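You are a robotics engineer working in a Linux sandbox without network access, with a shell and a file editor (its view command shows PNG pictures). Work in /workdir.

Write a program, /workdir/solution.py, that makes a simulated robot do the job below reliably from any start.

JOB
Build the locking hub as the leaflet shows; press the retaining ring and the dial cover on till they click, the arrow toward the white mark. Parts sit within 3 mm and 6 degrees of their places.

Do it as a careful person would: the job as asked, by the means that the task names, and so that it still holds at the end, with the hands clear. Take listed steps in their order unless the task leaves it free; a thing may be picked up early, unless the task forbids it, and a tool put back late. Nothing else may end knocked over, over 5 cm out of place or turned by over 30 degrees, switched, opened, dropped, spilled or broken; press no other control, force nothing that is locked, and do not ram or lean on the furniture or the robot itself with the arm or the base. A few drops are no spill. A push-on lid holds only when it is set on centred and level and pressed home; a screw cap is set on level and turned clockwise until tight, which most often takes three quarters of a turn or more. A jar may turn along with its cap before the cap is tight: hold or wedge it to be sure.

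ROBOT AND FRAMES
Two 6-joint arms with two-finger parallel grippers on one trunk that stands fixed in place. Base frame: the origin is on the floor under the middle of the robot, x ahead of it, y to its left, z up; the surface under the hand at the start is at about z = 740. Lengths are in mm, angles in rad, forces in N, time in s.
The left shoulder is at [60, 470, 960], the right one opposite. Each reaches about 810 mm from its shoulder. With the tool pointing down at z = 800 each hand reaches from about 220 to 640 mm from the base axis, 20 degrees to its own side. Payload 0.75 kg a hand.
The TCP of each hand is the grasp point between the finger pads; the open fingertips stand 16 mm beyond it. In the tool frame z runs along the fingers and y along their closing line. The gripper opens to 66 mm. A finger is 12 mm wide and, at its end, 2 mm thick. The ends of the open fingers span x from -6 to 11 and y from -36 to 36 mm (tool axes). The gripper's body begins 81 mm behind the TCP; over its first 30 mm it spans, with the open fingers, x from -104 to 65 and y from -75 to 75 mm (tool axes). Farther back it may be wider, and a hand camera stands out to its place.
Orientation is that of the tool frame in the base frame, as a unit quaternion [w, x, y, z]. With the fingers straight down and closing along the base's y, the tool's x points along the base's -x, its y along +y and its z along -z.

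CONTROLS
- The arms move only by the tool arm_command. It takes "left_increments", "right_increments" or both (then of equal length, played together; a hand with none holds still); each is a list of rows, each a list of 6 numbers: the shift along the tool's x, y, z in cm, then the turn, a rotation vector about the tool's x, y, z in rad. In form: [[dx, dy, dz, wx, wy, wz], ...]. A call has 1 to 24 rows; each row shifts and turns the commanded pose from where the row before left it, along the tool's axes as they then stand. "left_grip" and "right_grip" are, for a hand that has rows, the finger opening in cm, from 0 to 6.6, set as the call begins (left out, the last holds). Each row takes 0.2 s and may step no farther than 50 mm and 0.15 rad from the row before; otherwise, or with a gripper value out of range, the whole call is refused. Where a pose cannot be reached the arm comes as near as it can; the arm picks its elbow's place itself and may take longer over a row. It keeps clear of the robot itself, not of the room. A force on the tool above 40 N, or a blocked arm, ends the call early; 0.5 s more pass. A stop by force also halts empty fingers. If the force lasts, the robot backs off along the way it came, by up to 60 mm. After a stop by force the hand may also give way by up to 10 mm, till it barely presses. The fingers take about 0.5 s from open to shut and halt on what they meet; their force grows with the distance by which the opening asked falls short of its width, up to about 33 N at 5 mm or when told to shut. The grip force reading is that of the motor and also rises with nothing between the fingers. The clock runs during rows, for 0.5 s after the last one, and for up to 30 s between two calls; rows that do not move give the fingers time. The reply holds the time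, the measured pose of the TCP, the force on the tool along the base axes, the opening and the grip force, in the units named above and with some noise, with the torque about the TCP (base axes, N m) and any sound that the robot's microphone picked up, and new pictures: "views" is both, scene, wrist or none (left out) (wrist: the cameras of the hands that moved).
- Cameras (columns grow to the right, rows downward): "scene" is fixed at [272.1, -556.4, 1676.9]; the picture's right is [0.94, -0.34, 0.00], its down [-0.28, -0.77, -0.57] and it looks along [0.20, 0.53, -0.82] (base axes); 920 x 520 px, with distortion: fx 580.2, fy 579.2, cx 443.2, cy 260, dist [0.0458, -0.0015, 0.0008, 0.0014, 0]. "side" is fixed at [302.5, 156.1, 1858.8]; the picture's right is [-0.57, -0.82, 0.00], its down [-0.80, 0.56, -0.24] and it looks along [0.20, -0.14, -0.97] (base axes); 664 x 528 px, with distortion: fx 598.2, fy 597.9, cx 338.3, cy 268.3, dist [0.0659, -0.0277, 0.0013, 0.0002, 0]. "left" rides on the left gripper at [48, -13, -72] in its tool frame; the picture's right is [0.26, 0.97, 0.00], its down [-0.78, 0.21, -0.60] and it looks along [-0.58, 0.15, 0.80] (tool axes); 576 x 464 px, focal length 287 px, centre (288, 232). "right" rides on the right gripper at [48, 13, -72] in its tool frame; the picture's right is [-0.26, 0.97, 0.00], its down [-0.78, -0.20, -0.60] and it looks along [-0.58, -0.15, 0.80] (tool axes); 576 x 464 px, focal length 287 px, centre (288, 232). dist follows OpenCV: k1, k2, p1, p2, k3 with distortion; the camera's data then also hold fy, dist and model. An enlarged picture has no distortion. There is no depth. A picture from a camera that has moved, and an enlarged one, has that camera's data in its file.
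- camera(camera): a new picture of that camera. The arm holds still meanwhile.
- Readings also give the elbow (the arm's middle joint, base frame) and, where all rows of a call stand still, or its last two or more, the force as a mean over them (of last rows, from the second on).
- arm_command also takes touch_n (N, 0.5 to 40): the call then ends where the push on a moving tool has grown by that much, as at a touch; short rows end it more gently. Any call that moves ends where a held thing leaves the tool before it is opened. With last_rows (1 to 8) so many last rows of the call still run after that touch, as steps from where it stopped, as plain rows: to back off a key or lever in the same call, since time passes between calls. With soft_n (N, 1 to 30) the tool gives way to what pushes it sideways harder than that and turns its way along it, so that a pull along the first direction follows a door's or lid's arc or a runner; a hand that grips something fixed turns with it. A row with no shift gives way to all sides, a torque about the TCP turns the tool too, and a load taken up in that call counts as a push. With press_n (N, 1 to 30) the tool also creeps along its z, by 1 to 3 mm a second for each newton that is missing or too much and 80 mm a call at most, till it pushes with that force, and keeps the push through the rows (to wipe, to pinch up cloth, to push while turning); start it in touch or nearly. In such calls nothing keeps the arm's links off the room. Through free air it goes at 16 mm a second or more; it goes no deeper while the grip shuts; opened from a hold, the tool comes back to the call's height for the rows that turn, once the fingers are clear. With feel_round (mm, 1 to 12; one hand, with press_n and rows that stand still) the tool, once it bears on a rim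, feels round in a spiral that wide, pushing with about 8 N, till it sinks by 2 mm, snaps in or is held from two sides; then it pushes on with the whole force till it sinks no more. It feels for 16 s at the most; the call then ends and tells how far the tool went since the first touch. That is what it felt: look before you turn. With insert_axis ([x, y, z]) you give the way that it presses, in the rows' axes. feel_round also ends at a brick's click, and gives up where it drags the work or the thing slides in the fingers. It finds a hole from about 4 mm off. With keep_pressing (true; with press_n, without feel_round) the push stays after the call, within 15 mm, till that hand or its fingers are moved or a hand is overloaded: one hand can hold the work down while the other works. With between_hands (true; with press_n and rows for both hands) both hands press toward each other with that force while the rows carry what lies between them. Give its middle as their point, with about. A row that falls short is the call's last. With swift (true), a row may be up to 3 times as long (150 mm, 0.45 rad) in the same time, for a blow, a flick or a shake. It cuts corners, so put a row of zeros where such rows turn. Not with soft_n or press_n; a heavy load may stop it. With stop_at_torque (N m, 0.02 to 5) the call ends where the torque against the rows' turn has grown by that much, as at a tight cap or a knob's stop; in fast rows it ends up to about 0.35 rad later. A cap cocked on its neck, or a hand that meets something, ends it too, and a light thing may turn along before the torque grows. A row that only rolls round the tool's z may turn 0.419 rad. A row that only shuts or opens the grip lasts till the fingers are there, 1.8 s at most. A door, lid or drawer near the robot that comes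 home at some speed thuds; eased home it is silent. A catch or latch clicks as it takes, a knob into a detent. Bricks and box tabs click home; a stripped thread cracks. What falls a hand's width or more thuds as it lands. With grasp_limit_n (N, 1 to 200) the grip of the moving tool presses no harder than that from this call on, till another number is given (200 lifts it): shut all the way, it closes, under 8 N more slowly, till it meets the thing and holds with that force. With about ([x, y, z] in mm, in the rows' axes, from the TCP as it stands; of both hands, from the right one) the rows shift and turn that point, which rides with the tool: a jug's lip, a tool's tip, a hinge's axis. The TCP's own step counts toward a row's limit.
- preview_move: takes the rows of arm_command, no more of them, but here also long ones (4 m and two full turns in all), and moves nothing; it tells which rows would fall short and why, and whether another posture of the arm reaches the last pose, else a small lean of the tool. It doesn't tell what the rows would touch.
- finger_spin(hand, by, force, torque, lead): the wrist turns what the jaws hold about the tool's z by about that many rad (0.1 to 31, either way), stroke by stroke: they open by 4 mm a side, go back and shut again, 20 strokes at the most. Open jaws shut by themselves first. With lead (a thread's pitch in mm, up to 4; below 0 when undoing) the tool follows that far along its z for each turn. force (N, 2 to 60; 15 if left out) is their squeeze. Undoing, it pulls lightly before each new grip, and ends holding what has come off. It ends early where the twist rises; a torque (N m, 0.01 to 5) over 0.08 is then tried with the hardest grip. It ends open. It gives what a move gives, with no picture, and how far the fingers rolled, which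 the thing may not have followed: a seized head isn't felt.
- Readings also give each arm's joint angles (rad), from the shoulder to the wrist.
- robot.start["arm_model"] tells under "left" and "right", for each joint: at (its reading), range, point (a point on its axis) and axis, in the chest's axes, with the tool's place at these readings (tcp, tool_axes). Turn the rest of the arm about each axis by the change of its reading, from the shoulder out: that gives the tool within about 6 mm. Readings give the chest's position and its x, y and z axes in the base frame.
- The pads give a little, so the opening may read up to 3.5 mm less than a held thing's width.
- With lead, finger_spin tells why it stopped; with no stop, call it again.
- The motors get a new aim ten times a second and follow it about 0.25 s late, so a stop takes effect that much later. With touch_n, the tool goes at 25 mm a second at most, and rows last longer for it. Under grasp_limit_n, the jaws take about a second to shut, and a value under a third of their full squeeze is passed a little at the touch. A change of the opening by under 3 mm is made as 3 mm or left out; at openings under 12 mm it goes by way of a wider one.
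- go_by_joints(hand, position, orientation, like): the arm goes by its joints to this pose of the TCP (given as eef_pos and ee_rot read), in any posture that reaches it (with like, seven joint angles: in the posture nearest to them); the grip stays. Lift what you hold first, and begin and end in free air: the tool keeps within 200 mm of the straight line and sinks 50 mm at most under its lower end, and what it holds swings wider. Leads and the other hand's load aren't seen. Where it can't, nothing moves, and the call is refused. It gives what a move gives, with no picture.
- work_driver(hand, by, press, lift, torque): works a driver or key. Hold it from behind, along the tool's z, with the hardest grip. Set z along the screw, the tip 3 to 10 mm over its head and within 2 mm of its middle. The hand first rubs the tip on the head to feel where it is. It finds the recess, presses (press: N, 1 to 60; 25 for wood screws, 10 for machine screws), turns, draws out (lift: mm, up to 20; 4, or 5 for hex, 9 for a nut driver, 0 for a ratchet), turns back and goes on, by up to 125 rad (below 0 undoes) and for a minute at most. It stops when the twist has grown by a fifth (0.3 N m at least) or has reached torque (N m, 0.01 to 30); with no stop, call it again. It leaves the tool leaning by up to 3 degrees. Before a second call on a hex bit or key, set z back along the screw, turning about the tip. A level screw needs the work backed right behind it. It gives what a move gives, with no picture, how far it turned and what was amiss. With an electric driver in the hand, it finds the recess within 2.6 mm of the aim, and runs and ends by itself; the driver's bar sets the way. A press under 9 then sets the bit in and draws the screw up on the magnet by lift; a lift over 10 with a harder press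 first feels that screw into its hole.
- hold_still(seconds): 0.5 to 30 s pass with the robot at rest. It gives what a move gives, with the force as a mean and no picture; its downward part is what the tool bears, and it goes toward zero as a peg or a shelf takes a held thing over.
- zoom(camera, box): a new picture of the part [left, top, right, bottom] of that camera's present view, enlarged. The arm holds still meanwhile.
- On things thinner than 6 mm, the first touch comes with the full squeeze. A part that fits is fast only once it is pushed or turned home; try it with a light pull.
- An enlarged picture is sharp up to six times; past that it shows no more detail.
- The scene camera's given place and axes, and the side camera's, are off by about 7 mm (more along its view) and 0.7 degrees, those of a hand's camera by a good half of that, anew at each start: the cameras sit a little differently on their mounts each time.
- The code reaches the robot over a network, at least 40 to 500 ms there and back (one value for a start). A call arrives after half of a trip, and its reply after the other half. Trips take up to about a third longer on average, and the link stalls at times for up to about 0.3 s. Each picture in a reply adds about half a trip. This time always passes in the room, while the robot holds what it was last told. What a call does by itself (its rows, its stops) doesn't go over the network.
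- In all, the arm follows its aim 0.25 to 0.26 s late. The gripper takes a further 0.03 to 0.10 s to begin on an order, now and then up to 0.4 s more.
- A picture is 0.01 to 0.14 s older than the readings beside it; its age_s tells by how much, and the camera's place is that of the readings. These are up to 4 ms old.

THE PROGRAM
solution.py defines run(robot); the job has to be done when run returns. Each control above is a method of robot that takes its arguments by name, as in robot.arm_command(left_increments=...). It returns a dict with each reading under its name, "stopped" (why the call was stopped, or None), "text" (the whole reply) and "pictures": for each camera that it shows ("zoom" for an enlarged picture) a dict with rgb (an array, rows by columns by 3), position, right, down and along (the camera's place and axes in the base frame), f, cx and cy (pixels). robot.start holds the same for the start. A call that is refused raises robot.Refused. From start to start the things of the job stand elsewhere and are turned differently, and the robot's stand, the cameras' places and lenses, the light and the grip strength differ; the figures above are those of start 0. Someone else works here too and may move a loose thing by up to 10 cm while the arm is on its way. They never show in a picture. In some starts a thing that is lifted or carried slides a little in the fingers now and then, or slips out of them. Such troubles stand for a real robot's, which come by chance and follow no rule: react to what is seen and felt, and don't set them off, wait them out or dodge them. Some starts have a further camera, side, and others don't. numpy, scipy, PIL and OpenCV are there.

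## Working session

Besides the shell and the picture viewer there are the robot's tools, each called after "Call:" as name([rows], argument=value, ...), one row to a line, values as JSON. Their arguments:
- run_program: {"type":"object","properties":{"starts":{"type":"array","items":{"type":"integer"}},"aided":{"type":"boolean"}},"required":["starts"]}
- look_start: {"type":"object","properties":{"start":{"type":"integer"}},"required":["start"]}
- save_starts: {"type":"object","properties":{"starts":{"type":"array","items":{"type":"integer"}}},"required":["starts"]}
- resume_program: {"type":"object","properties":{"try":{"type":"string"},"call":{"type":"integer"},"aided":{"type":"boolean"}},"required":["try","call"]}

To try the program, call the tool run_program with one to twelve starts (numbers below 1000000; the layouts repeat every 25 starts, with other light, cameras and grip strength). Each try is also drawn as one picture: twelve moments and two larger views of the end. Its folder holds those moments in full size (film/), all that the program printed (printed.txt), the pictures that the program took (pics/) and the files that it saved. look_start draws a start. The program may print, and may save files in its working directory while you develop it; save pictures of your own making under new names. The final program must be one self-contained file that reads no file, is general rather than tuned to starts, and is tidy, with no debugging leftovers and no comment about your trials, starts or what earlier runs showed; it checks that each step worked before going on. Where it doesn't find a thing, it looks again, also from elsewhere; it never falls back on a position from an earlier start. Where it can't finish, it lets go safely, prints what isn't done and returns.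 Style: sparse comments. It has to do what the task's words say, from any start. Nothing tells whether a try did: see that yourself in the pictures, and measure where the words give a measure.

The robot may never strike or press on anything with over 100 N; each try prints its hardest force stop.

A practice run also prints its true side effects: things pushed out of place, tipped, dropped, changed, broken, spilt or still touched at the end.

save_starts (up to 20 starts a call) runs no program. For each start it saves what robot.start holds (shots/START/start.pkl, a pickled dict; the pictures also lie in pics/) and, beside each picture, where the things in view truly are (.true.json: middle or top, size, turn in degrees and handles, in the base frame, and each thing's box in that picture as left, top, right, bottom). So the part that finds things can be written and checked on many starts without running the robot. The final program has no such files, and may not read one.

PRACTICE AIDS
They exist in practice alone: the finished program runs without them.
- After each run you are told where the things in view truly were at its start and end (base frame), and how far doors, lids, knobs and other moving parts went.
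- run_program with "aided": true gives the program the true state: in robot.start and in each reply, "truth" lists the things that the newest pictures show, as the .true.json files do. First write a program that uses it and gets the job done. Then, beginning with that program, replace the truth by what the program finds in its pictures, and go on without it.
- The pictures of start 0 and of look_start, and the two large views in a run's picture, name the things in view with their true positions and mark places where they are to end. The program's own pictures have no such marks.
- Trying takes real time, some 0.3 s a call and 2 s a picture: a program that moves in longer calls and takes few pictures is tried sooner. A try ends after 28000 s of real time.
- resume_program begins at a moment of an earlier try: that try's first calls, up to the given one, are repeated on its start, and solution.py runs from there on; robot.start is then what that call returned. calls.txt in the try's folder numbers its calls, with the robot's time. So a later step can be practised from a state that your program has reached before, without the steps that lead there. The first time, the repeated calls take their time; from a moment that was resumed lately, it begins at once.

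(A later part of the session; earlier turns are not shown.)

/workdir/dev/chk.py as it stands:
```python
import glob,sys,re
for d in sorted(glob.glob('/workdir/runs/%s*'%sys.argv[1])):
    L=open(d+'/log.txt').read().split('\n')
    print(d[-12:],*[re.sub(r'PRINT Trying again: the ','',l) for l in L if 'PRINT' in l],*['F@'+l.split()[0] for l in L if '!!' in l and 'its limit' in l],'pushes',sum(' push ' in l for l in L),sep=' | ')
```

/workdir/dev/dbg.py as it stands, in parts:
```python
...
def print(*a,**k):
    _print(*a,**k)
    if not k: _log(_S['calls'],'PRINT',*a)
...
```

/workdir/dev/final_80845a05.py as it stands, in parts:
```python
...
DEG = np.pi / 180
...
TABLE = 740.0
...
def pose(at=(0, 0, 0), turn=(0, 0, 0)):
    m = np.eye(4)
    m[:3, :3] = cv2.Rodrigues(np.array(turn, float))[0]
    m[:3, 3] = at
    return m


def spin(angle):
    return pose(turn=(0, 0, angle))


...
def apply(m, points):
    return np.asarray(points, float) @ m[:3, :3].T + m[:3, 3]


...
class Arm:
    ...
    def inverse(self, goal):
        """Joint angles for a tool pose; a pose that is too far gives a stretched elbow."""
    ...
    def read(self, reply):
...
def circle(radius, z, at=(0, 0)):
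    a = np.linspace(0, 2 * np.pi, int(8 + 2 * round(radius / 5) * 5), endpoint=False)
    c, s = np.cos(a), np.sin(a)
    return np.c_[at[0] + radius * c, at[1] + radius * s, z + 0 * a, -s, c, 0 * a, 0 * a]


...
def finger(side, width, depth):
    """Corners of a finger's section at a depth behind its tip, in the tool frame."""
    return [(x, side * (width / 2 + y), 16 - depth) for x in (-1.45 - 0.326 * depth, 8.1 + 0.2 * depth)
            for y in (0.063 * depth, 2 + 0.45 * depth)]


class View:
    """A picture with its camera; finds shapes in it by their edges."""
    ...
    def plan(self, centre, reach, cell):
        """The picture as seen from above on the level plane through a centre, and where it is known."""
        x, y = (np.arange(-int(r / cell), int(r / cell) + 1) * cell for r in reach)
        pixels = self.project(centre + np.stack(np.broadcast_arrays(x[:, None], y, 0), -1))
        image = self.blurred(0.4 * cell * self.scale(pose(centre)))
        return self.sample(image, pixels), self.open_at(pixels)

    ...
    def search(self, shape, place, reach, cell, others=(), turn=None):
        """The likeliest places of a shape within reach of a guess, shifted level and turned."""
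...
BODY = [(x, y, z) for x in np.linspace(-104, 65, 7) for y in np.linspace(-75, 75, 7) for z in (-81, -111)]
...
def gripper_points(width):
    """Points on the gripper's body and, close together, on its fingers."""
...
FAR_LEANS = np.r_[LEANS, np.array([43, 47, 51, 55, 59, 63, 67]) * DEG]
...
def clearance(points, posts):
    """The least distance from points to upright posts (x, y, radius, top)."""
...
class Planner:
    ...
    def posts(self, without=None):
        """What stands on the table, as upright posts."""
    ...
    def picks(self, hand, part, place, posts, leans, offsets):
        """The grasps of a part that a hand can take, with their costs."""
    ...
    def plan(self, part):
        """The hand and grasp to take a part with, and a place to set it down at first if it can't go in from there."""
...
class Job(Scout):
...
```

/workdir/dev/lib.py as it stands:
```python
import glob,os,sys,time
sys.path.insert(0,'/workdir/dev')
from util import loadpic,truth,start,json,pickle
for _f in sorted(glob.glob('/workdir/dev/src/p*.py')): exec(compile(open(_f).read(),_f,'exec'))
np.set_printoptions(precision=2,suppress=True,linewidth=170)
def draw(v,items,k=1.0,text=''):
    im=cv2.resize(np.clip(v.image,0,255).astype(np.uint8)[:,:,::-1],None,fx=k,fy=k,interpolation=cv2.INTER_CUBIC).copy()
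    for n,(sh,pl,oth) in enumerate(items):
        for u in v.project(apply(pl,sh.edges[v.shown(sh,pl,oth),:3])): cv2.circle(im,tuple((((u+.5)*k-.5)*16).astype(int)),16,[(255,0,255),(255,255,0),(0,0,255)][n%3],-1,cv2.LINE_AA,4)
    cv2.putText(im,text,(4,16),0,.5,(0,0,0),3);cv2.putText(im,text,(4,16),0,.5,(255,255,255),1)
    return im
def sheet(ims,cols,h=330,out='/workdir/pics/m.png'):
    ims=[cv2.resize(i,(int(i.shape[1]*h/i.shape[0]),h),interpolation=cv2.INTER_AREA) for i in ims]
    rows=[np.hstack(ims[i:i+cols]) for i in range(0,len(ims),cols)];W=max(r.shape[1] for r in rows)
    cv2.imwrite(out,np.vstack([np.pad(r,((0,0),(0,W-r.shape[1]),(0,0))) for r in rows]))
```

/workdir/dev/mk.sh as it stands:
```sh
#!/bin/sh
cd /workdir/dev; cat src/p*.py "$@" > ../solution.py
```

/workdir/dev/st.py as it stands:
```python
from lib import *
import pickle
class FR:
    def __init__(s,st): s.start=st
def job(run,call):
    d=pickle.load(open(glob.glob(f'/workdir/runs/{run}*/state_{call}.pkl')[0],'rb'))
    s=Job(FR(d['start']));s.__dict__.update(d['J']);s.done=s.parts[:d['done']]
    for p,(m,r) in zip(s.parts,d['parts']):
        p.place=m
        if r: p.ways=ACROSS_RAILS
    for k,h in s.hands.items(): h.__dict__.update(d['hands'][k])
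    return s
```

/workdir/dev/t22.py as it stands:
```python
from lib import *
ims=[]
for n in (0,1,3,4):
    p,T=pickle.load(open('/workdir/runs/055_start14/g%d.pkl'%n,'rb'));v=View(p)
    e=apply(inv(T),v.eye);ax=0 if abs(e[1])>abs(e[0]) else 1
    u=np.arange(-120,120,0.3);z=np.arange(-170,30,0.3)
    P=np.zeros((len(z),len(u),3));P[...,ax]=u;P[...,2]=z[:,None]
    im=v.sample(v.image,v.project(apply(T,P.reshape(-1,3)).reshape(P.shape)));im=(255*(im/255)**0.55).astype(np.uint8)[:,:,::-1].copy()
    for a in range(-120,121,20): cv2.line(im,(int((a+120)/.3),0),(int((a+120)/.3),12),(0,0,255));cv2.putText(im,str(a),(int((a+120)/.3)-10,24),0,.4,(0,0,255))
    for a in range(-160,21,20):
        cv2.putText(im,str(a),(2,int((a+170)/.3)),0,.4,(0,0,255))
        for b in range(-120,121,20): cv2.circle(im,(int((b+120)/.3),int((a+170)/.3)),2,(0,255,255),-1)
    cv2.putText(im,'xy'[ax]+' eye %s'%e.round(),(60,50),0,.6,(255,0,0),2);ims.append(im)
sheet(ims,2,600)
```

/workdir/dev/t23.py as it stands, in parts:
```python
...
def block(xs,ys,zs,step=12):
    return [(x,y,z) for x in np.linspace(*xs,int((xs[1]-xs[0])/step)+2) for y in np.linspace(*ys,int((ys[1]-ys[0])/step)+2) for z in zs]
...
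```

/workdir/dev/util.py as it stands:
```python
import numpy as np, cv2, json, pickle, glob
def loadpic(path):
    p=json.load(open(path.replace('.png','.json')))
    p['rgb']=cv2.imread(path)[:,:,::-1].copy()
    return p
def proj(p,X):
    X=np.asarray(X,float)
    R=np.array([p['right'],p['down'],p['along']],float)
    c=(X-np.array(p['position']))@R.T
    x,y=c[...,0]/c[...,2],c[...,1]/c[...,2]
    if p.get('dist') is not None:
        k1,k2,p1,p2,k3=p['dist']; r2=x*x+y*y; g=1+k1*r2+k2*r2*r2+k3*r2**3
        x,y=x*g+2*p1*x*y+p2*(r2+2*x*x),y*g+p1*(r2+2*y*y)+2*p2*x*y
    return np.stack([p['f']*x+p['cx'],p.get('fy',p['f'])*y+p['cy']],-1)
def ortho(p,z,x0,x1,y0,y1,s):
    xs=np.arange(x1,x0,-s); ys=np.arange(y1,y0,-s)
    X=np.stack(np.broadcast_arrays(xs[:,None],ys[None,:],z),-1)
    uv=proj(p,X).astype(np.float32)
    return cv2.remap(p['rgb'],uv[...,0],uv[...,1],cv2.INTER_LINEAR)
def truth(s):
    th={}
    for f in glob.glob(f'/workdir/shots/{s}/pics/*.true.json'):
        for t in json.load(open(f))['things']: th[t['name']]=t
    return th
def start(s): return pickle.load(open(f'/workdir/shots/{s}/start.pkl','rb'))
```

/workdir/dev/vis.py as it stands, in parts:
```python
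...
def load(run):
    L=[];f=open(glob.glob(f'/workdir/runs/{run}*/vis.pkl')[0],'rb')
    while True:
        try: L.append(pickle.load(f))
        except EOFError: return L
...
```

```bash
cd /workdir/runs && for r in 067_start1023 070_start520 045_start23; do echo == $r; grep -B9 -A8 "was blocked" $r/log.txt | cut -c1-200; done; echo; grep -B8 -A8 "its limit" 070_start500/log.txt | cut -c1-200; grep -B3 -A22 "was blocked" 057_start321/log.txt | cut -c1-200 | head -40
```

```text
== 067_start1023
   v36 GEAR r45 0.70 [707.3 139.7 763.6] d [ 4.4 17.9 -3.7] tilt [ 0.  -2.2] yaw 6.7 0.2s
87 pick left drive gear 
  90 descend True -0.6,2.5,5 0.7,2.2,2(F5) 1.1,1.2,0(F6)
   v37 GEAR r7 0.63 [706.8 134.4 762.7] d [-0.5 -2.8 -0.6] tilt [0.2 0.1] yaw 6.3 0.1s
  99 descend True 1.5,3.9,19 1.5,0.1,18 0.7,-0.7,16 0.4,0.3,11 -0.7,1.3,6 -0.5,1.3,2(F6) -0.5,1.1,0(F5) 0.2,0.4,1(F5) 0.1,0.5,-1(F5)
      T drive gear [700.0, 116.0, 753.0] -115.0 0
  100 grip (1) 0 -> 50.8
      T drive gear [700.0, 118.0, 777.0] -115.0 0
101 put_down left 
  102 !! stopped in row 7 (left hand): the arm was blocked; the commanded pose is now the measured one
      T drive gear [691.0, 125.0, 775.0] -114.0 4
102 PRINT Trying again: the arm was stopped on its way.
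102 recover
      T drive gear [690.0, 127.0, 813.0] -114.0 5
103 put_down left 
      T drive gear [409.0, 60.0, 823.0] -72.0 8
      T drive gear [340.0, 67.0, 775.0] -63.0 3
  112 descend False 0.9,1.7,35 1.8,-0.6,31 1.1,-0.4,26 0.5,0.0,23 -0.2,-0.1,21 -0.4,0.1,17 -0.4,0.4,15 0.3,-1.2,15(F7)
== 070_start520
  511 descend True -1.5,0.6,9 -1.1,0.0,3 -0.6,-0.5,2 -0.3,-0.4,0
   v160 COVER r7 0.79 [ 723.9 -518.8  772.1] d [-0.  -0.1 -0.1] tilt [0. 0.] yaw 41.1 0.0s
  518 descend True -0.3,-0.2,18 -0.2,-0.0,17 -0.6,-0.3,14 -1.2,-0.4,8 -1.0,-0.6,4 1.8,1.1,4 -0.1,0.4,-1
   v161 COVER r4 0.75 [ 723.3 -518.7  772.2] d [-0.5  0.   0.1] tilt [0. 0.] yaw 41.4 0.0s
      T dial cover [724.0, -516.0, 766.0] 132.0 0
  520 grip (1) 0 -> 53.4
      T dial cover [721.0, -517.0, 787.0] 132.0 1
   v162 COVER r4 0.82 [ 721.5 -518.6  792.6] d [ 0.6  1.1 -0.3] tilt [-0.3 -0. ] yaw 40.0 0.1s
522 insert dial cover
  523 !! stopped in row 7 (right hand): the arm was blocked; the commanded pose is now the measured one
      T dial cover [710.0, -518.0, 822.0] 131.0 5
523 PRINT Trying again: the arm was stopped on its way.
523 recover
      T dial cover [707.0, -519.0, 856.0] 131.0 6
524 put_down right 
      T dial cover [543.0, -480.0, 783.0] 62.0 1
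  532 descend False 2.6,-0.7,36 1.1,0.3,31 0.4,0.2,31 -0.1,0.1,29 -0.6,0.1,25 -2.3,-0.3,20 -1.7,-0.2,19(F6) -0.3,-0.0,19(F8)
      T dial cover [540.0, -479.0, 767.0] 62.0 1
== 045_start23
   v35 GEAR r50 0.77 [704.4 119.5 768.5] d [8.1 4.2 1. ] tilt [-0.9  1.3] yaw 4.2 0.3s
  81 plan (0) left lean 55 q [-0.57 -0.19  0.63  0.94  0.32 -1.15] spot [360.  40.]
  84 grip (1) 66 -> 66.1
   v36 GEAR r30 0.69 [706.6 141.  762.8] d [ 3.5 19.7 -4.1] tilt [ 0.9 -1.6] yaw 9.3 0.6s
85 pick left drive gear 
  88 descend True -2.8,1.9,6 1.0,2.0,7 0.1,0.6,1(F5)
   v37 GEAR r7 0.63 [707.6 134.6 762.4] d [-0.1 -4.5 -0.9] tilt [ 0.4 -0. ] yaw 8.9 0.5s
  95 descend True -0.0,5.1,20 0.4,2.5,17 0.3,0.8,14(F6) 0.8,0.3,12 -0.8,-0.5,6(F5) -0.0,-0.4,6 -0.2,0.3,-1(F6)
  96 grip (1) 0 -> 50.5
  99 !! stopped in row 3 (left hand): the arm was blocked; the commanded pose is now the measured one
99 put_down left 
  100 !! stopped in row 5 (left hand): the force on the tool passed its limit at 40 N (the readings are from after the stop); the commanded pose is now the measured one
100 PRINT Trying again: the arm was stopped on its way.
100 recover
101 put_down left 
  107 descend False 5.4,0.2,34 5.4,-2.1,34 2.7,-0.7,34 0.6,-0.5,35(F6)
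107 PRINT Trying again: there is no room for the drive gear.
107 recover

  269 grip (1) 45 -> 44.6
270 push retaining ring
  271 grip (1) 31 -> 30.7
   v87 STUDDED_HUB r12 0.85 [558.3 -46.5 827.8] d [-0.5 -0.1 -0.3] tilt [0.2 0.2] yaw -179.4 0.1s
  285 descend False -0.5,1.5,29 1.2,0.8,29 1.5,0.1,28 0.3,-0.7,24 -0.1,-1.1,22 -0.8,-1.5,16 1.2,0.3,16 0.8,-0.1,13 0.7,0.0,10 -0.4,-0.9,7 -0.3,-0.8,7 0.8,1.5,7(F6) 1.1,1.7,7(F9)
      T retaining ring [560.0, -50.0, 829.0] -176.0 1
  286 press (1) 10 F [-2.25 -1.21  9.07] at [559.3 -45.3 850.2] None
  287 !! heard: snap
  287 !! stopped in row 4 (right hand): the force on the tool passed its limit at 40 N (the readings are from after the stop); the commanded pose is now the measured one
      T retaining ring [560.0, -50.0, 828.0] -176.0 0
  287 press (1) 15 F [ 3.32  2.85 18.43] at [559.2 -45.9 849. ] stopped in row 4 (right hand): the force on the tool passed its limit at 40 N (the readings are from after the stop); the commanded pose
  290 grip (1) 66 -> 65.7
   v88 STUDDED_HUB r12 0.81 [559.2 -46.6 827.2] d [ 0.7 -0.2 -0.6] tilt [-0.1 -0. ] yaw -179.6 0.2s
   v89 RING r8 0.86 [559.5 -46.4 829.1] d [ 0.4  0.2 -0.1] tilt [-0.7 -0.6] yaw -179.6 0.0s
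  291 see_seat (3) [-0.4 -0.2 -0.1] tilt [0.7 0.6] yaw -0.0
291 fit return spring
  291 plan (0) right lean 24 q [ 0.97 -0.61  1.3   0.09  0.46 -0.15] spot None
   v90 RETURN_SPRING r50 0.75 [373.    1.1 751.3] d [-0.6  0.3 -0.3] tilt [0.3 0.2] yaw -0.0 0.1s
   v91 RETURN_SPRING r50 0.51 [370.8  -3.9 757.5] d [ -2.8  -4.7 -14.1] tilt [ 1.8 -3.2] yaw -0.0 0.3s
        q [-0.25  1.06  0.    0.72  0.49  1.09 -1.04] at [ 703.  -545.6  819.6] F [ 3.  -0.6 -7.3] None
   v6 COVER r4 0.72 [ 704.8 -544.   794.9] d [-1.4  0.6  0.3] tilt [0.8 0.1] yaw -143.4 0.1s
429 insert dial cover
  430 !! stopped in row 5 (right hand): the arm was blocked; the commanded pose is now the measured one
      T dial cover [693.0, -541.0, 819.0] -55.0 5
     send right 41 q0 [-0.25 -0.31  0.53  0.49  1.09 -1.05] aim0 [-0.24 -0.39  0.5   0.48  1.14 -1.02] aimN [ 0.65 -0.76  1.01 -0.33  0.96  0.81] 
        q [-0.25  1.06  0.    0.6   0.45  1.27 -0.94] at [ 695.2 -544.4  853.4] F [ 4.2 -1.5 -0.1] stopped in row 5 (right hand): the arm was blocked; the commanded pose is now the measured one
[[-0.24 -0.39  0.5   0.48  1.14 -1.02]
 [-0.24 -0.41  0.47  0.47  1.19 -0.99]
 [-0.24 -0.43  0.43  0.46  1.25 -0.96]
 [-0.24 -0.44  0.36  0.45  1.31 -0.93]
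 [-0.24 -0.37  0.25  0.44  1.4  -0.89]
 [-0.22 -0.44  0.29  0.42  1.37 -0.84]
 [-0.19 -0.45  0.31  0.39  1.36 -0.79]
 [-0.17 -0.46  0.33  0.37  1.35 -0.74]
 [-0.14 -0.47  0.35  0.35  1.34 -0.69]
 [-0.12 -0.48  0.37  0.33  1.33 -0.65]] time_s: 703.9
left_eef_pos: [288.3, 421.5, 987.5]
left_ee_rot: [-0.004, 0.101, 0.994, -0.033]
left_ft_force: [-1.0, -0.2, -1.1]
left_moment: [0.03, -0.17, 0.02]
left_width: 66.0
left_gripper_force: 0.1
left_joint angles: [0.154, -0.382, 0.0, 2.201, 0.068, 1.328, -0.066]
left_elbow: [3.9, 479.0, 1261
430 PRINT Trying again: the arm was stopped on its way.
430 recover
      T dial cover [691.0, -541.0, 851.0] -55.0 6
     send right 5 q0 [-0.25 -0.32  0.4   0.45  1.27 -0.94] aim0 [-0.25 -0.36  0.38  0.45  1.29 -0.93] aimN [-0.25 -0.32  0.28  0.43  1.39 -0.89] 
```

```bash
cd /workdir/dev && echo '{}' > cfg.json && ./mk.sh dbg.py
```

```text
(no output)
```

Call:
run_program(starts=[609,610,611,612,613,615,616,617,618,619,620,621], aided=true)

```text
start 609: the program ran to its end; ended at 672 s after 521 calls; force stops 0; side effects: none; picture: runs/076_start609/film.png
truly, at the start (base frame, mm): thrust washer middle [438.0, 170.0, 762.0], turned -76.0 degrees; drive gear middle [579.0, -28.0, 758.0], turned 123.0 degrees; return spring middle [388.0, -114.0, 747.0], turned 100.0 degrees; dial spring middle [407.0, -199.0, 746.0], turned -136.0 degrees; clutch ring middle [548.0, -384.0, 746.0], turned 79.0 degrees; cam cup middle [410.0, -404.0, 753.0], turned -91.0 degrees; retaining ring middle [460.0, 83.0, 762.0], turned -76.0 degrees; dial cover middle [538.0, -538.0, 766.0], turned 111.0 degrees; parts board middle [502.0, 140.0, 750.0], turned -76.0 degrees
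truly, at the end (base frame, mm): thrust washer middle [560.0, -150.0, 797.0], turned 168.0 degrees; drive gear middle [560.0, -150.0, 812.0], turned 90.0 degrees; return spring middle [560.0, -151.0, 802.0], turned 86.0 degrees; dial spring middle [558.0, -150.0, 843.0], turned -151.0 degrees; clutch ring middle [560.0, -151.0, 815.0], turned 90.0 degrees; cam cup middle [559.0, -151.0, 834.0], turned -88.0 degrees; retaining ring middle [560.0, -150.0, 828.0], turned -165.0 degrees; dial cover middle [560.0, -150.0, 848.0], turned -90.0 degrees; parts board middle [502.0, 140.0, 750.0], turned -76.0 degrees

start 610: the program ran to its end; ended at 175 s after 94 calls; force stops 0; side effects: none; picture: runs/076_start610/film.png
truly, at the start (base frame, mm): thrust washer middle [445.0, 140.0, 762.0], turned -97.0 degrees; drive gear middle [689.0, 128.0, 753.0], turned -64.0 degrees; return spring middle [389.0, -208.0, 747.0], turned 129.0 degrees; dial spring middle [496.0, -294.0, 746.0], turned 77.0 degrees; clutch ring middle [563.0, -380.0, 746.0], turned 17.0 degrees; cam cup middle [342.0, -462.0, 753.0], turned -87.0 degrees; retaining ring middle [434.0, 50.0, 762.0], turned -97.0 degrees; dial cover middle [712.0, -480.0, 766.0], turned -80.0 degrees; parts board middle [494.0, 88.0, 750.0], turned -97.0 degrees
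truly, at the end (base frame, mm): thrust washer middle [560.0, -150.0, 797.0], turned -172.0 degrees; drive gear middle [730.0, 73.0, 753.0], turned -67.0 degrees; return spring middle [389.0, -208.0, 747.0], turned 129.0 degrees; dial spring middle [496.0, -294.0, 746.0], turned 77.0 degrees; clutch ring middle [563.0, -380.0, 746.0], turned 17.0 degrees; cam cup middle [342.0, -462.0, 753.0], turned -87.0 degrees; retaining ring middle [434.0, 50.0, 762.0], turned -97.0 degrees; dial cover middle [712.0, -480.0, 766.0], turned -80.0 degrees
Stopped: the drive gear is out of reach. Not fitted: drive gear, retaining ring, return spring, clutch ring, cam cup, dial spring, dial cover

start 611: the program ran to its end; ended at 596 s after 458 calls; force stops 0; side effects: none; picture: runs/076_start611/film.png
truly, at the start (base frame, mm): thrust washer middle [485.0, 182.0, 762.0], turned -93.0 degrees; drive gear middle [341.0, -167.0, 753.0], turned -140.0 degrees; return spring middle [522.0, -12.0, 747.0], turned 73.0 degrees; dial spring middle [710.0, -209.0, 746.0], turned -123.0 degrees; clutch ring middle [490.0, -327.0, 746.0], turned 78.0 degrees; cam cup middle [533.0, -430.0, 753.0], turned -82.0 degrees; retaining ring middle [480.0, 92.0, 762.0], turned -93.0 degrees; dial cover middle [680.0, -347.0, 766.0], turned 169.0 degrees; parts board middle [538.0, 134.0, 750.0], turned -93.0 degrees
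truly, at the end (base frame, mm): thrust washer middle [559.0, -150.0, 797.0], turned -163.0 degrees; drive gear middle [560.0, -150.0, 812.0], turned -150.0 degrees; return spring middle [561.0, -151.0, 802.0], turned 60.0 degrees; dial spring middle [559.0, -150.0, 843.0], turned -137.0 degrees; clutch ring middle [561.0, -150.0, 815.0], turned 91.0 degrees; cam cup middle [559.0, -149.0, 834.0], turned -50.0 degrees; retaining ring middle [560.0, -150.0, 828.0], turned -162.0 degrees; dial cover middle [560.0, -150.0, 848.0], turned -89.0 degrees; parts board middle [538.0, 134.0, 750.0], turned -93.0 degrees

start 612: the program ran to its end; ended at 763 s after 498 calls; force stops 0; side effects: none; picture: runs/076_start612/film.png
truly, at the start (base frame, mm): thrust washer middle [539.0, 210.0, 762.0], turned -107.0 degrees; drive gear middle [647.0, 106.0, 763.0], turned 57.0 degrees; return spring middle [432.0, 93.0, 752.0], turned 73.0 degrees; dial spring middle [420.0, -531.0, 746.0], turned 83.0 degrees; clutch ring middle [347.0, -291.0, 746.0], turned 97.0 degrees; cam cup middle [362.0, -409.0, 753.0], turned 45.0 degrees; retaining ring middle [512.0, 124.0, 762.0], turned -107.0 degrees; dial cover middle [546.0, -400.0, 766.0], turned -42.0 degrees; parts board middle [578.0, 150.0, 750.0], turned -107.0 degrees; leaflet middle [780.0, -269.0, 873.0], turned -105.0 degrees
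truly, at the end (base frame, mm): thrust washer middle [560.0, -150.0, 797.0], turned -163.0 degrees; drive gear middle [560.0, -150.0, 812.0], turned 90.0 degrees; return spring middle [561.0, -151.0, 802.0], turned 44.0 degrees; dial spring middle [561.0, -151.0, 843.0], turned 128.0 degrees; clutch ring middle [560.0, -150.0, 815.0], turned 30.0 degrees; cam cup middle [561.0, -150.0, 834.0], turned 104.0 degrees; retaining ring middle [560.0, -150.0, 828.0], turned -149.0 degrees; dial cover middle [560.0, -150.0, 848.0], turned -90.0 degrees

start 613: the program ran to its end; ended at 494 s after 414 calls; force stops 0; side effects: none; picture: runs/076_start613/film.png
truly, at the start (base frame, mm): thrust washer middle [533.0, 43.0, 762.0], turned -99.0 degrees; drive gear middle [399.0, 10.0, 753.0], turned 6.0 degrees; return spring middle [315.0, -147.0, 747.0], turned -91.0 degrees; dial spring middle [702.0, -571.0, 746.0], turned -141.0 degrees; clutch ring middle [375.0, -268.0, 746.0], turned -154.0 degrees; cam cup middle [617.0, -419.0, 753.0], turned 93.0 degrees; retaining ring middle [519.0, -46.0, 762.0], turned -99.0 degrees; dial cover middle [451.0, -512.0, 766.0], turned 45.0 degrees; parts board middle [580.0, -10.0, 750.0], turned -99.0 degrees
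truly, at the end (base frame, mm): thrust washer middle [560.0, -250.0, 797.0], turned -147.0 degrees; drive gear middle [560.0, -250.0, 812.0], turned -30.0 degrees; return spring middle [562.0, -250.0, 802.0], turned -119.0 degrees; dial spring middle [559.0, -250.0, 843.0], turned -98.0 degrees; clutch ring middle [560.0, -250.0, 815.0], turned -150.0 degrees; cam cup middle [559.0, -250.0, 834.0], turned 120.0 degrees; retaining ring middle [560.0, -250.0, 828.0], turned -79.0 degrees; dial cover middle [560.0, -250.0, 848.0], turned -91.0 degrees
Trying again: the thrust washer has slipped.
Trying again: the thrust washer is not in the fingers.

start 615: the program ran to its end; ended at 861 s after 515 calls; force stops 0; side effects: none; picture: runs/076_start615/film.png
truly, at the start (base frame, mm): thrust washer middle [553.0, 189.0, 762.0], turned -107.0 degrees; drive gear middle [690.0, 124.0, 763.0], turned -2.0 degrees; return spring middle [377.0, -121.0, 747.0], turned -39.0 degrees; dial spring middle [410.0, 31.0, 746.0], turned 149.0 degrees; clutch ring middle [484.0, -335.0, 746.0], turned -1.0 degrees; cam cup middle [326.0, -347.0, 753.0], turned 46.0 degrees; retaining ring middle [527.0, 103.0, 762.0], turned -107.0 degrees; dial cover middle [678.0, -481.0, 766.0], turned -3.0 degrees
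truly, at the end (base frame, mm): thrust washer middle [561.0, -150.0, 797.0], turned -165.0 degrees; drive gear middle [560.0, -150.0, 812.0], turned 30.0 degrees; return spring middle [561.0, -150.0, 802.0], turned -55.0 degrees; dial spring middle [559.0, -152.0, 843.0], turned 119.0 degrees; clutch ring middle [560.0, -150.0, 815.0], turned 30.0 degrees; cam cup middle [559.0, -151.0, 834.0], turned 3.0 degrees; retaining ring middle [560.0, -150.0, 828.0], turned -168.0 degrees; dial cover middle [560.0, -150.0, 848.0], turned -90.0 degrees
Trying again: the thrust washer is not where it was.

start 616: the program ran to its end; ended at 814 s after 555 calls; force stops 0; side effects: none; picture: runs/076_start616/film.png
truly, at the start (base frame, mm): thrust washer middle [482.0, 269.0, 762.0], turned -85.0 degrees; drive gear middle [572.0, 75.0, 757.0], turned -128.0 degrees; return spring middle [675.0, 206.0, 753.0], turned -93.0 degrees; dial spring middle [357.0, -257.0, 746.0], turned -90.0 degrees; clutch ring middle [500.0, -296.0, 746.0], turned -99.0 degrees; cam cup middle [603.0, -258.0, 753.0], turned 148.0 degrees; retaining ring middle [490.0, 179.0, 762.0], turned -85.0 degrees; dial cover middle [640.0, -419.0, 766.0], turned -32.0 degrees; parts board middle [540.0, 229.0, 750.0], turned -85.0 degrees
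truly, at the end (base frame, mm): thrust washer middle [560.0, -50.0, 797.0], turned -180.0 degrees; drive gear middle [560.0, -50.0, 812.0], turned -150.0 degrees; return spring middle [561.0, -51.0, 802.0], turned 119.0 degrees; dial spring middle [560.0, -51.0, 843.0], turned 1.0 degrees; clutch ring middle [560.0, -51.0, 815.0], turned -150.0 degrees; cam cup middle [560.0, -51.0, 834.0], turned 179.0 degrees; retaining ring middle [560.0, -50.0, 828.0], turned -148.0 degrees; dial cover middle [560.0, -50.0, 848.0], turned -90.0 degrees; parts board middle [540.0, 229.0, 750.0], turned -85.0 degrees
Trying again: the thrust washer was not gripped well.

start 617: the program ran to its end; ended at 652 s after 497 calls; force stops 0; side effects: none; picture: runs/076_start617/film.png
truly, at the start (base frame, mm): thrust washer middle [520.0, 223.0, 762.0], turned -127.0 degrees; drive gear middle [740.0, 210.0, 753.0], turned 14.0 degrees; return spring middle [397.0, -103.0, 747.0], turned 112.0 degrees; dial spring middle [395.0, -391.0, 746.0], turned 40.0 degrees; clutch ring middle [409.0, -287.0, 746.0], turned -37.0 degrees; cam cup middle [328.0, -476.0, 753.0], turned 172.0 degrees; retaining ring middle [467.0, 151.0, 762.0], turned -127.0 degrees; dial cover middle [577.0, -414.0, 766.0], turned 136.0 degrees; parts board middle [537.0, 154.0, 750.0], turned -127.0 degrees
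truly, at the end (base frame, mm): thrust washer middle [560.0, -150.0, 797.0], turned -159.0 degrees; drive gear middle [560.0, -150.0, 812.0], turned 30.0 degrees; return spring middle [561.0, -149.0, 802.0], turned 96.0 degrees; dial spring middle [561.0, -149.0, 843.0], turned 84.0 degrees; clutch ring middle [561.0, -150.0, 815.0], turned -30.0 degrees; cam cup middle [560.0, -149.0, 834.0], turned -98.0 degrees; retaining ring middle [560.0, -150.0, 828.0], turned 176.0 degrees; dial cover middle [560.0, -150.0, 848.0], turned -90.0 degrees; parts board middle [537.0, 154.0, 750.0], turned -127.0 degrees
Trying again: the drive gear is not where it was.

start 618: the program ran to its end; ended at 604 s after 445 calls; force stops 0; side effects: none; picture: runs/076_start618/film.png
truly, at the start (base frame, mm): thrust washer middle [520.0, 216.0, 762.0], turned -94.0 degrees; drive gear middle [609.0, 247.0, 763.0], turned -140.0 degrees; return spring middle [398.0, -9.0, 747.0], turned 6.0 degrees; dial spring middle [686.0, -346.0, 746.0], turned 79.0 degrees; clutch ring middle [495.0, -472.0, 746.0], turned 93.0 degrees; cam cup middle [339.0, -375.0, 753.0], turned 83.0 degrees; retaining ring middle [515.0, 126.0, 762.0], turned -94.0 degrees; dial cover middle [617.0, -433.0, 766.0], turned 0.0 degrees; parts board middle [572.0, 168.0, 750.0], turned -94.0 degrees
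truly, at the end (base frame, mm): thrust washer middle [560.0, -100.0, 797.0], turned -165.0 degrees; drive gear middle [560.0, -100.0, 812.0], turned 150.0 degrees; return spring middle [560.0, -99.0, 802.0], turned -7.0 degrees; dial spring middle [559.0, -101.0, 843.0], turned 95.0 degrees; clutch ring middle [560.0, -100.0, 815.0], turned 91.0 degrees; cam cup middle [559.0, -101.0, 834.0], turned 39.0 degrees; retaining ring middle [560.0, -100.0, 828.0], turned -160.0 degrees; dial cover middle [560.0, -100.0, 848.0], turned -90.0 degrees

start 619: the program ran to its end; ended at 638 s after 470 calls; force stops 0; side effects: none; picture: runs/076_start619/film.png
truly, at the start (base frame, mm): thrust washer middle [495.0, 155.0, 762.0], turned -90.0 degrees; drive gear middle [499.0, -36.0, 759.0], turned -56.0 degrees; return spring middle [544.0, 278.0, 747.0], turned -121.0 degrees; dial spring middle [444.0, -310.0, 746.0], turned -170.0 degrees; clutch ring middle [318.0, -332.0, 746.0], turned 160.0 degrees; cam cup middle [565.0, -373.0, 753.0], turned -160.0 degrees; retaining ring middle [495.0, 65.0, 762.0], turned -90.0 degrees; dial cover middle [314.0, -478.0, 766.0], turned 20.0 degrees; parts board middle [550.0, 110.0, 750.0], turned -90.0 degrees
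truly, at the end (base frame, mm): thrust washer middle [561.0, -150.0, 797.0], turned -164.0 degrees; drive gear middle [560.0, -150.0, 812.0], turned -90.0 degrees; return spring middle [562.0, -149.0, 802.0], turned 169.0 degrees; dial spring middle [559.0, -151.0, 843.0], turned -165.0 degrees; clutch ring middle [560.0, -150.0, 815.0], turned 90.0 degrees; cam cup middle [559.0, -151.0, 834.0], turned -142.0 degrees; retaining ring middle [560.0, -150.0, 828.0], turned -165.0 degrees; dial cover middle [560.0, -150.0, 848.0], turned -91.0 degrees

start 620: the program ran to its end; ended at 625 s after 497 calls; force stops 0; side effects: none; picture: runs/076_start620/film.png
truly, at the start (base frame, mm): thrust washer middle [464.0, 204.0, 762.0], turned -110.0 degrees; drive gear middle [542.0, 101.0, 763.0], turned 62.0 degrees; return spring middle [456.0, -41.0, 752.0], turned 74.0 degrees; dial spring middle [684.0, -202.0, 746.0], turned -73.0 degrees; clutch ring middle [387.0, -323.0, 746.0], turned -67.0 degrees; cam cup middle [618.0, -324.0, 753.0], turned 147.0 degrees; retaining ring middle [433.0, 119.0, 762.0], turned -110.0 degrees; dial cover middle [723.0, -517.0, 766.0], turned 132.0 degrees; parts board middle [500.0, 142.0, 750.0], turned -110.0 degrees
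truly, at the end (base frame, mm): thrust washer middle [559.0, -150.0, 797.0], turned -165.0 degrees; drive gear middle [560.0, -150.0, 812.0], turned 30.0 degrees; return spring middle [560.0, -150.0, 802.0], turned -3.0 degrees; dial spring middle [559.0, -150.0, 843.0], turned 15.0 degrees; clutch ring middle [560.0, -150.0, 815.0], turned -90.0 degrees; cam cup middle [559.0, -151.0, 834.0], turned 160.0 degrees; retaining ring middle [560.0, -150.0, 828.0], turned -170.0 degrees; dial cover middle [560.0, -150.0, 848.0], turned -90.0 degrees; parts board middle [500.0, 142.0, 750.0], turned -110.0 degrees

start 621: the program ran to its end; ended at 555 s after 420 calls; force stops 0; side effects: none; picture: runs/076_start621/film.png
truly, at the start (base frame, mm): thrust washer middle [524.0, 119.0, 762.0], turned -87.0 degrees; drive gear middle [597.0, 255.0, 753.0], turned -153.0 degrees; return spring middle [289.0, -71.0, 747.0], turned 90.0 degrees; dial spring middle [421.0, 63.0, 746.0], turned -16.0 degrees; clutch ring middle [348.0, -253.0, 746.0], turned -82.0 degrees; cam cup middle [372.0, -360.0, 753.0], turned 6.0 degrees; retaining ring middle [529.0, 29.0, 762.0], turned -87.0 degrees; dial cover middle [706.0, -542.0, 766.0], turned -54.0 degrees; parts board middle [581.0, 77.0, 750.0], turned -87.0 degrees
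truly, at the end (base frame, mm): thrust washer middle [560.0, -150.0, 797.0], turned -156.0 degrees; drive gear middle [560.0, -150.0, 812.0], turned 150.0 degrees; return spring middle [561.0, -151.0, 802.0], turned 60.0 degrees; dial spring middle [560.0, -150.0, 843.0], turned -31.0 degrees; clutch ring middle [560.0, -150.0, 815.0], turned -150.0 degrees; cam cup middle [560.0, -149.0, 834.0], turned 65.0 degrees; retaining ring middle [560.0, -150.0, 828.0], turned -135.0 degrees; dial cover middle [560.0, -150.0, 848.0], turned -90.0 degrees
Trying again: the clutch ring is not where it was.
```

```bash
cd /workdir/dev; python3 chk.py 076
```

```text
076_start609 | pushes | 1
076_start610 | 91 PRINT Stopped: the drive gear is out of reach. Not fitted: drive gear, retaining ring, return spring, clutch ring, cam cup, dial spring, dial cover | pushes | 0
076_start611 | pushes | 1
076_start612 | pushes | 1
076_start613 | 62 thrust washer has slipped. | 64 thrust washer is not in the fingers. | pushes | 1
076_start615 | 46 thrust washer is not where it was. | pushes | 1
076_start616 | 53 thrust washer was not gripped well. | pushes | 1
076_start617 | 118 drive gear is not where it was. | pushes | 1
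076_start618 | pushes | 1
076_start619 | pushes | 1
076_start620 | pushes | 1
076_start621 | 250 clutch ring is not where it was. | pushes | 1
```

```bash
cd /workdir/dev && cat > t39.py <<'E'
import glob,re,numpy as np
seen={};n=set()
for d in sorted(glob.glob('/workdir/runs/0[4-9]*/log.txt')):
    st=int(re.search(r'start(\d+)',d)[1]);L=open(d).read().split('\n')
    if not any(' T ' in l for l in L): continue
    if any('fit dial cover' in l for l in L) and any('fit thrust' in l for l in L): n.add(st)
    picked=set()
    try:
        import pickle
        s=pickle.load(open(sorted(glob.glob(d[:-7]+'state_*.pkl'))[0],'rb'))['start'];T=s['truth'];T=T['things'] if isinstance(T,dict) else T
    except Exception as e: continue
    T={t['name']:np.array(t.get('centre',t.get('middle'))) for t in T}
    for l in L:
        m=re.match(r'\d+ pick \w+ (.*\w)',l)
        if m: picked.add(m[1])
        m=re.match(r' +T (.*) \[(.*)\]',l)
        if m and m[1] not in picked and m[1] in T:
            p=np.array(eval(m[2]));dd=np.linalg.norm((p-T[m[1]])[:2])
            if dd>12 and (st,m[1]) not in seen: seen[st,m[1]]=(T[m[1]],p)
r=lambda p:min(np.hypot(p[0]-60,p[1]-s) for s in(470,-470))
for (st,name),(a,b) in sorted(seen.items()): print(st,name,a[:2],b,'d %.0f  reach %.0f -> %.0f'%(np.linalg.norm((a-b)[:2]),r(a),r(b)))
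print(len(n),'full runs')
E
python3 t39.py; tail -12 ../runs/076_start610/log.txt | cut -c1-200
```

```text
101 drive gear [413. -60.] [357. -34. 753.] d 62  reach 541 -> 528
107 dial spring [326.  29.] [331.  93. 746.] d 64  reach 515 -> 464
110 drive gear [689. 128.] [772. 103. 753.] d 87  reach 716 -> 801
111 cam cup [ 533. -430.] [ 536. -492.  753.] d 62  reach 475 -> 477
202 return spring [365. -49.] [331. -76. 747.] d 43  reach 520 -> 478
213 drive gear [399.  10.] [415.  75. 753.] d 67  reach 571 -> 531
219 cam cup [ 565. -373.] [ 609. -329.  753.] d 62  reach 514 -> 567
311 parts board [538. 134.] [544. 120. 750.] d 15  reach 584 -> 597
407 cam cup [ 445. -265.] [ 361. -296.  753.] d 90  reach 436 -> 348
410 return spring [ 389. -208.] [ 376. -139.  747.] d 70  reach 421 -> 458
500 parts board [608. 257.] [604. 237. 750.] d 20  reach 588 -> 592
500 retaining ring [577. 193.] [559. 184. 762.] d 20  reach 587 -> 575
501 return spring [602. 124.] [572.  85. 757.] d 49  reach 643 -> 641
502 parts board [521. 131.] [522. 118. 750.] d 13  reach 572 -> 581
512 drive gear [647. 106.] [641. 163. 763.] d 57  reach 691 -> 657
520 drive gear [542. 101.] [533. 151. 763.] d 51  reach 607 -> 571
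603 cam cup [ 605. -485.] [ 510. -455.  753.] d 100  reach 545 -> 450
610 drive gear [689. 128.] [730.  73. 753.] d 69  reach 716 -> 779
621 clutch ring [ 348. -253.] [ 337. -190.  746.] d 64  reach 361 -> 394
1048 dial spring [ 673. -346.] [ 644. -301.  746.] d 54  reach 625 -> 608
1057 cam cup [ 445. -265.] [ 492. -241.  753.] d 53  reach 436 -> 489
91 full runs
  84 see_seat (3) [-0.7 -0.1 -0.5] tilt [0.6 0.2] yaw 0.0
84 fit drive gear
  84 plan (0) left lean 44 q [-0.53 -0.26  0.68  0.29  0.42  2.71] spot [300. 120.]
   v63 GEAR r50 0.81 [689.7 129.9 766.2] d [ 5.2  0.5 -2.8] tilt [-0.1 -0.2] yaw -4.8 0.1s
  88 plan (0) left lean 47 q [-0.53 -0.25  0.68  0.34  0.36 -0.46] spot [400. -40.]
      T drive gear [730.0, 73.0, 753.0] -67.0 0
  90 grip (1) 66 -> 66.0
   v64 GEAR r45 0.61 [734.   81.8 763.8] d [ 44.5 -47.8  -2.4] tilt [ 0.1 -0.9] yaw -6.2 0.3s
  91 plan (0) None
91 PRINT Stopped: the drive gear is out of reach. Not fitted: drive gear, retaining ring, return spring, clutch ring, cam cup, dial spring, dial cover
91 withdraw
91 recover
```

```bash
cd /workdir/dev && python3 t22.py
```

```text
(no output)
```

View /workdir/pics/m.png

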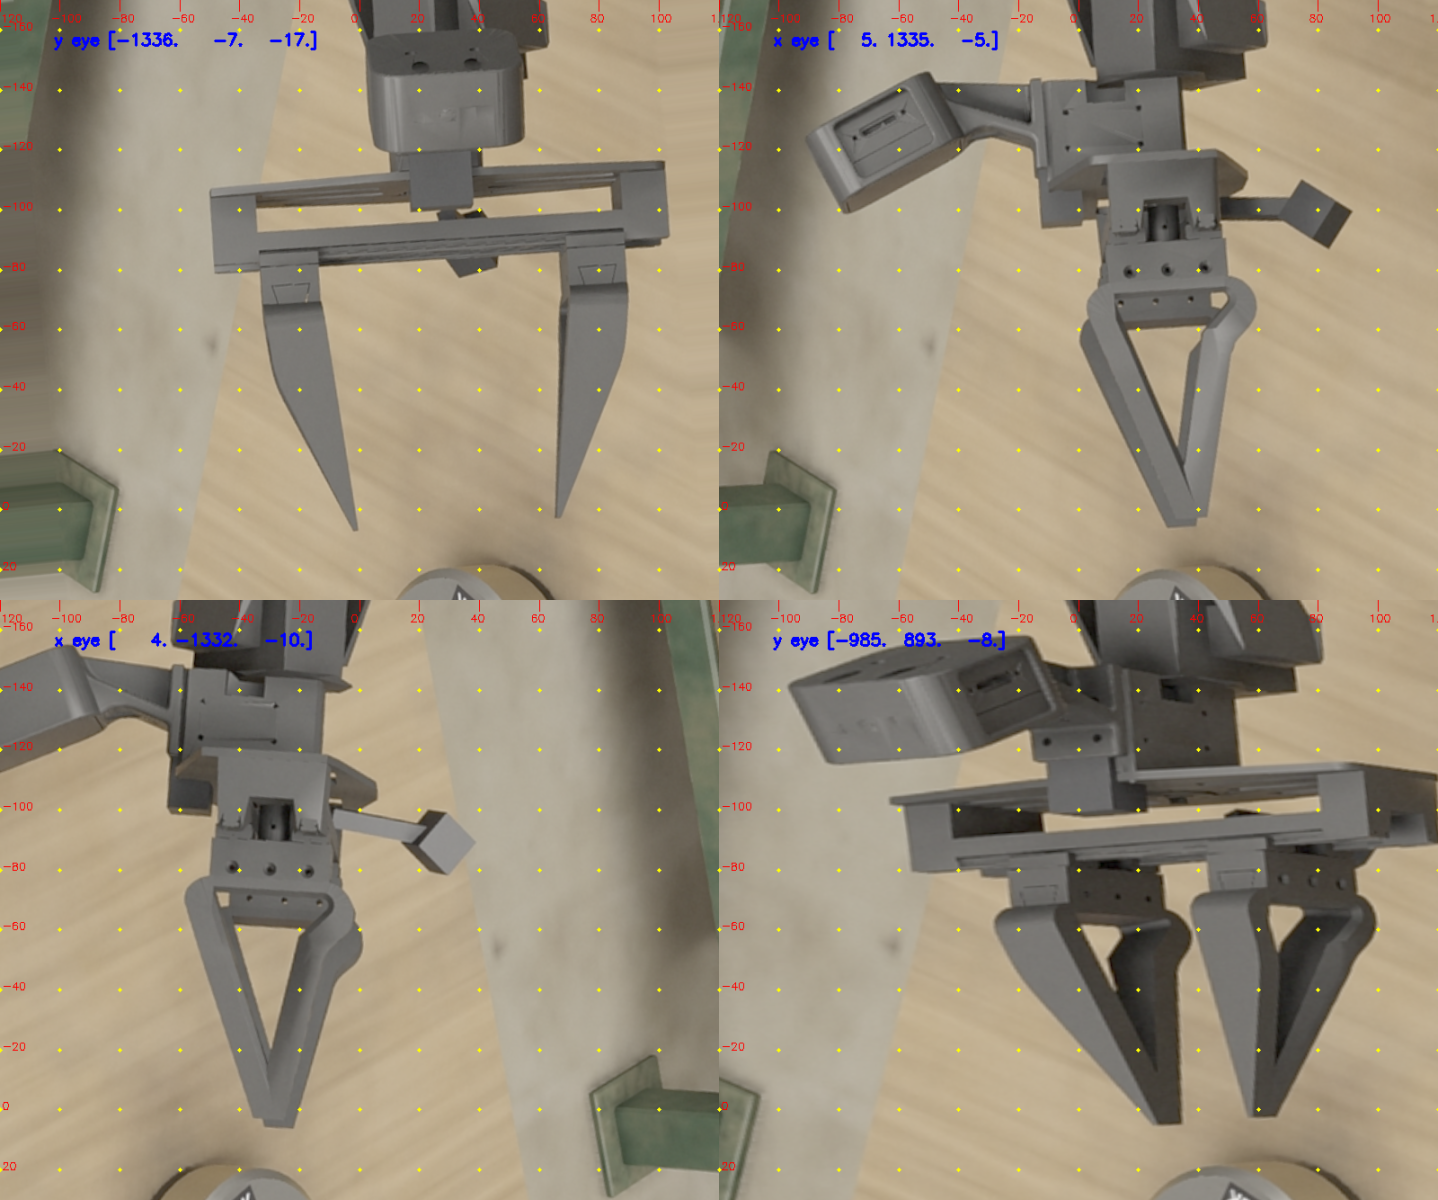

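```bash
cd /workdir/dev && cat > t40.py <<'E'
exec(open('t23.py').read().split('for err in')[0])
from scipy.optimize import differential_evolution as de
from multiprocessing import Pool
p.place=pose((683,-102,771),(0,13*DEG,0));posts=s.posts(p);h.shoulder=np.array([60,-470,960.])
rail=block((-21,21),(-75,75),(-92,),6)+block((-33,33),(-50,50),(-114,),6)+block((-23,23),(-75,75),(-118,),6)
cube=[(56+11*a,14+11*b,-95+11*c) for a,b,c in np.random.default_rng(0).normal(size=(60,3)) for a,b,c in [np.array([a,b,c])/norm([a,b,c])]]
cube=[(x,y,z+14) for x,y,z in cube]
d405=block((-106,-60),(-24,24),(-105,-140))
rail0=block((-21,21),(-75,75),(-81,),6)+block((-33,33),(-50,50),(-104,),6)+block((-23,23),(-75,75),(-108,),6)
def ev(x,side,w,at,show=False):
    az,lean,roll=x
    R=spin(az)@pose(turn=(0,np.pi-lean,0))@spin(roll)
    tip=np.array(finger(side,w,0));low=tip[apply(R,tip)[:,2].argmin()]
    G=pose(np.array(at)-apply(R,low))@R
    q=h.inverse(G)
    fing=gripper_points(w)[len(BODY):]
    c=[clearance(apply(G,P),posts) for P in(rail0,cube,d405,fing)]+[apply(G,fing)[:,2].min()-TABLE]
    lim=min((-0.165-q[1])*600,(q[2]-0.2)*100,(q[4]-0.15)*100,(2.3-abs(q[3]))*100,(2.9-abs(q[5]))*100)
    if show: return 'az %.0f lean %.0f roll %.0f'%tuple(x/DEG)+' q %s clear %s'%(q,np.round(c,1))
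    return -(min(c)+min(lim,0)*3)
def go(a):
    name,pt,side=a;at=apply(p.place,pt)
    r=de(ev,[(-30*DEG,100*DEG),(10*DEG,80*DEG),(-np.pi,np.pi)],args=(side,66,at),seed=2,maxiter=50,popsize=25,polish=False,tol=1e-3)
    return '%s %d %.1f %s'%(name,side,-r.fun,ev(r.x,side,66,at,True))
A=[(n,pt,sd) for n,pt in(('top',(-10,-16,0)),('bore',(0,0,-5)),('borenear',(-3,-8,-5)),('inner side',(-30,-8,-8)),('inner near',(-24,-20,-8))) for sd in(1,-1)]
with Pool(4) as P:
    for l in P.map(go,A): print(l)
E
nproc; timeout 550 python3 t40.py
```

```text
2
top 1 6.2 az 58 lean 50 roll 31 q [ 0.33 -0.17  0.53  0.89  0.68 -0.71] clear [ 6.2 10.3 99.   6.2  6.2]
top -1 8.6 az 37 lean 38 roll 44 q [ 0.53 -0.17  0.32  0.1   0.76  0.61] clear [ 8.6  8.7 99.   8.6 33.2]
bore 1 -0.8 az 45 lean 45 roll 15 q [ 0.41 -0.17  0.48  0.5   0.57 -0.44] clear [ 1.5 -0.8 99.  -0.8 13.7]
bore -1 2.2 az 37 lean 43 roll 37 q [ 0.55 -0.17  0.39  0.13  0.6   0.47] clear [ 2.2  2.3 99.   2.2 26.1]
borenear 1 3.8 az 49 lean 44 roll -110 q [ 0.47 -0.17  0.38  0.43  0.67 -2.56] clear [ 3.8 99.   4.   4.6 26.8]
borenear -1 6.2 az 38 lean 42 roll 49 q [ 0.53 -0.17  0.37  0.16  0.65  0.62] clear [ 6.2  6.2 99.   6.7 26.8]
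inner side 1 0.9 az 71 lean 33 roll -148 q [ 0.47 -0.17  0.33  0.47  1.01  2.76] clear [13.9 99.   4.6  0.9 30. ]
inner side -1 0.9 az 71 lean 38 roll 41 q [ 0.46 -0.17  0.34  0.55  0.97 -0.28] clear [14.9  0.9 99.   0.9 30. ]
inner near 1 1.1 az 76 lean 39 roll -139 q [ 0.42 -0.17  0.36  0.63  1.01  2.7 ] clear [15.1 99.   9.   1.1 28.6]
inner near -1 1.7 az 50 lean 32 roll 40 q [ 0.51 -0.17  0.31  0.25  0.9   0.22] clear [13.4  4.7 99.   1.7 28.6]
```

```bash
cd /workdir/dev && cat > t41.py <<'E'
from lib import *
class R: start=start(14)
J=Job(R);J.hub=pose((560,-150,827),(0,0,np.pi));h=J.right
p=J.parts[1];p.place=pose((694,-135,766));posts=J.posts(p)
print('     ',*['%3d'%x for x in range(680,760,10)])
for y in range(40,-240,-20):
    row=''
    for x in range(680,760,10):
        p.place=pose((x,y,766));c=[k[0][0] for k in (J.picks(hh,p,p.place,posts,FAR_LEANS[9:],p.offsets) for hh in J.hands.values()) if k]
        row+='%4.0f'%min(c) if c else '   X'
    print('%4d'%y,row)
ims=[]
for k in ('scene','side'):
    if k in R.start['pictures']:
        v=View(R.start['pictures'][k]);im,kn=v.plan(np.array([680,-150,741.]),(170,260),0.5);im=np.clip(im,0,255).astype(np.uint8)[:,:,::-1].copy()
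        for x in range(550,851,50):
            for y in range(-400,101,50):
                c=(int((y+410)*2),int((x-510)*2));cv2.circle(im,c,2,(0,0,255),-1);cv2.putText(im,'%d,%d'%(x,y),c,0,.35,(0,0,255))
        ims.append(im)
sheet(ims,2,560)
E
python3 t41.py; grep -E "GEAR|HUB|plan" ../runs/065_start14/log.txt | tail -6 | cut -c1-170;  grep -E "GEAR|HUB|plan" ../runs/051_start114/log.txt | tail -6 | cut -c1-170
```

```text
      680 690 700 710 720 730 740 750
  40    X   X   X   X   X   X   X   X
  20    X   X   X   X   X   X   X   X
   0    X   X   X   X   X   X   X   X
 -20    X   X   X   X   X   X   X   X
 -40    X   X   X   X   X   X   X   X
 -60    X   X   X   X   X   X   X   X
 -80    X   X   X   X   X   X   X   X
-100    X   X   X   X   X   X   X   X
-120    X   X   X   X   X   X   X   X
-140    X   X   X   X   X   X   X   X
-160   78  67  60  55  76   X   X   X
-180   30  34  35  37  51  59   X   X
-200   22  25  31  30  45  35  46  54
-220   21  10   7  11  14  23  35  37grep: ../runs/065_start14/log.txt: No such file or directory
grep: ../runs/051_start114/log.txt: No such file or directory
```

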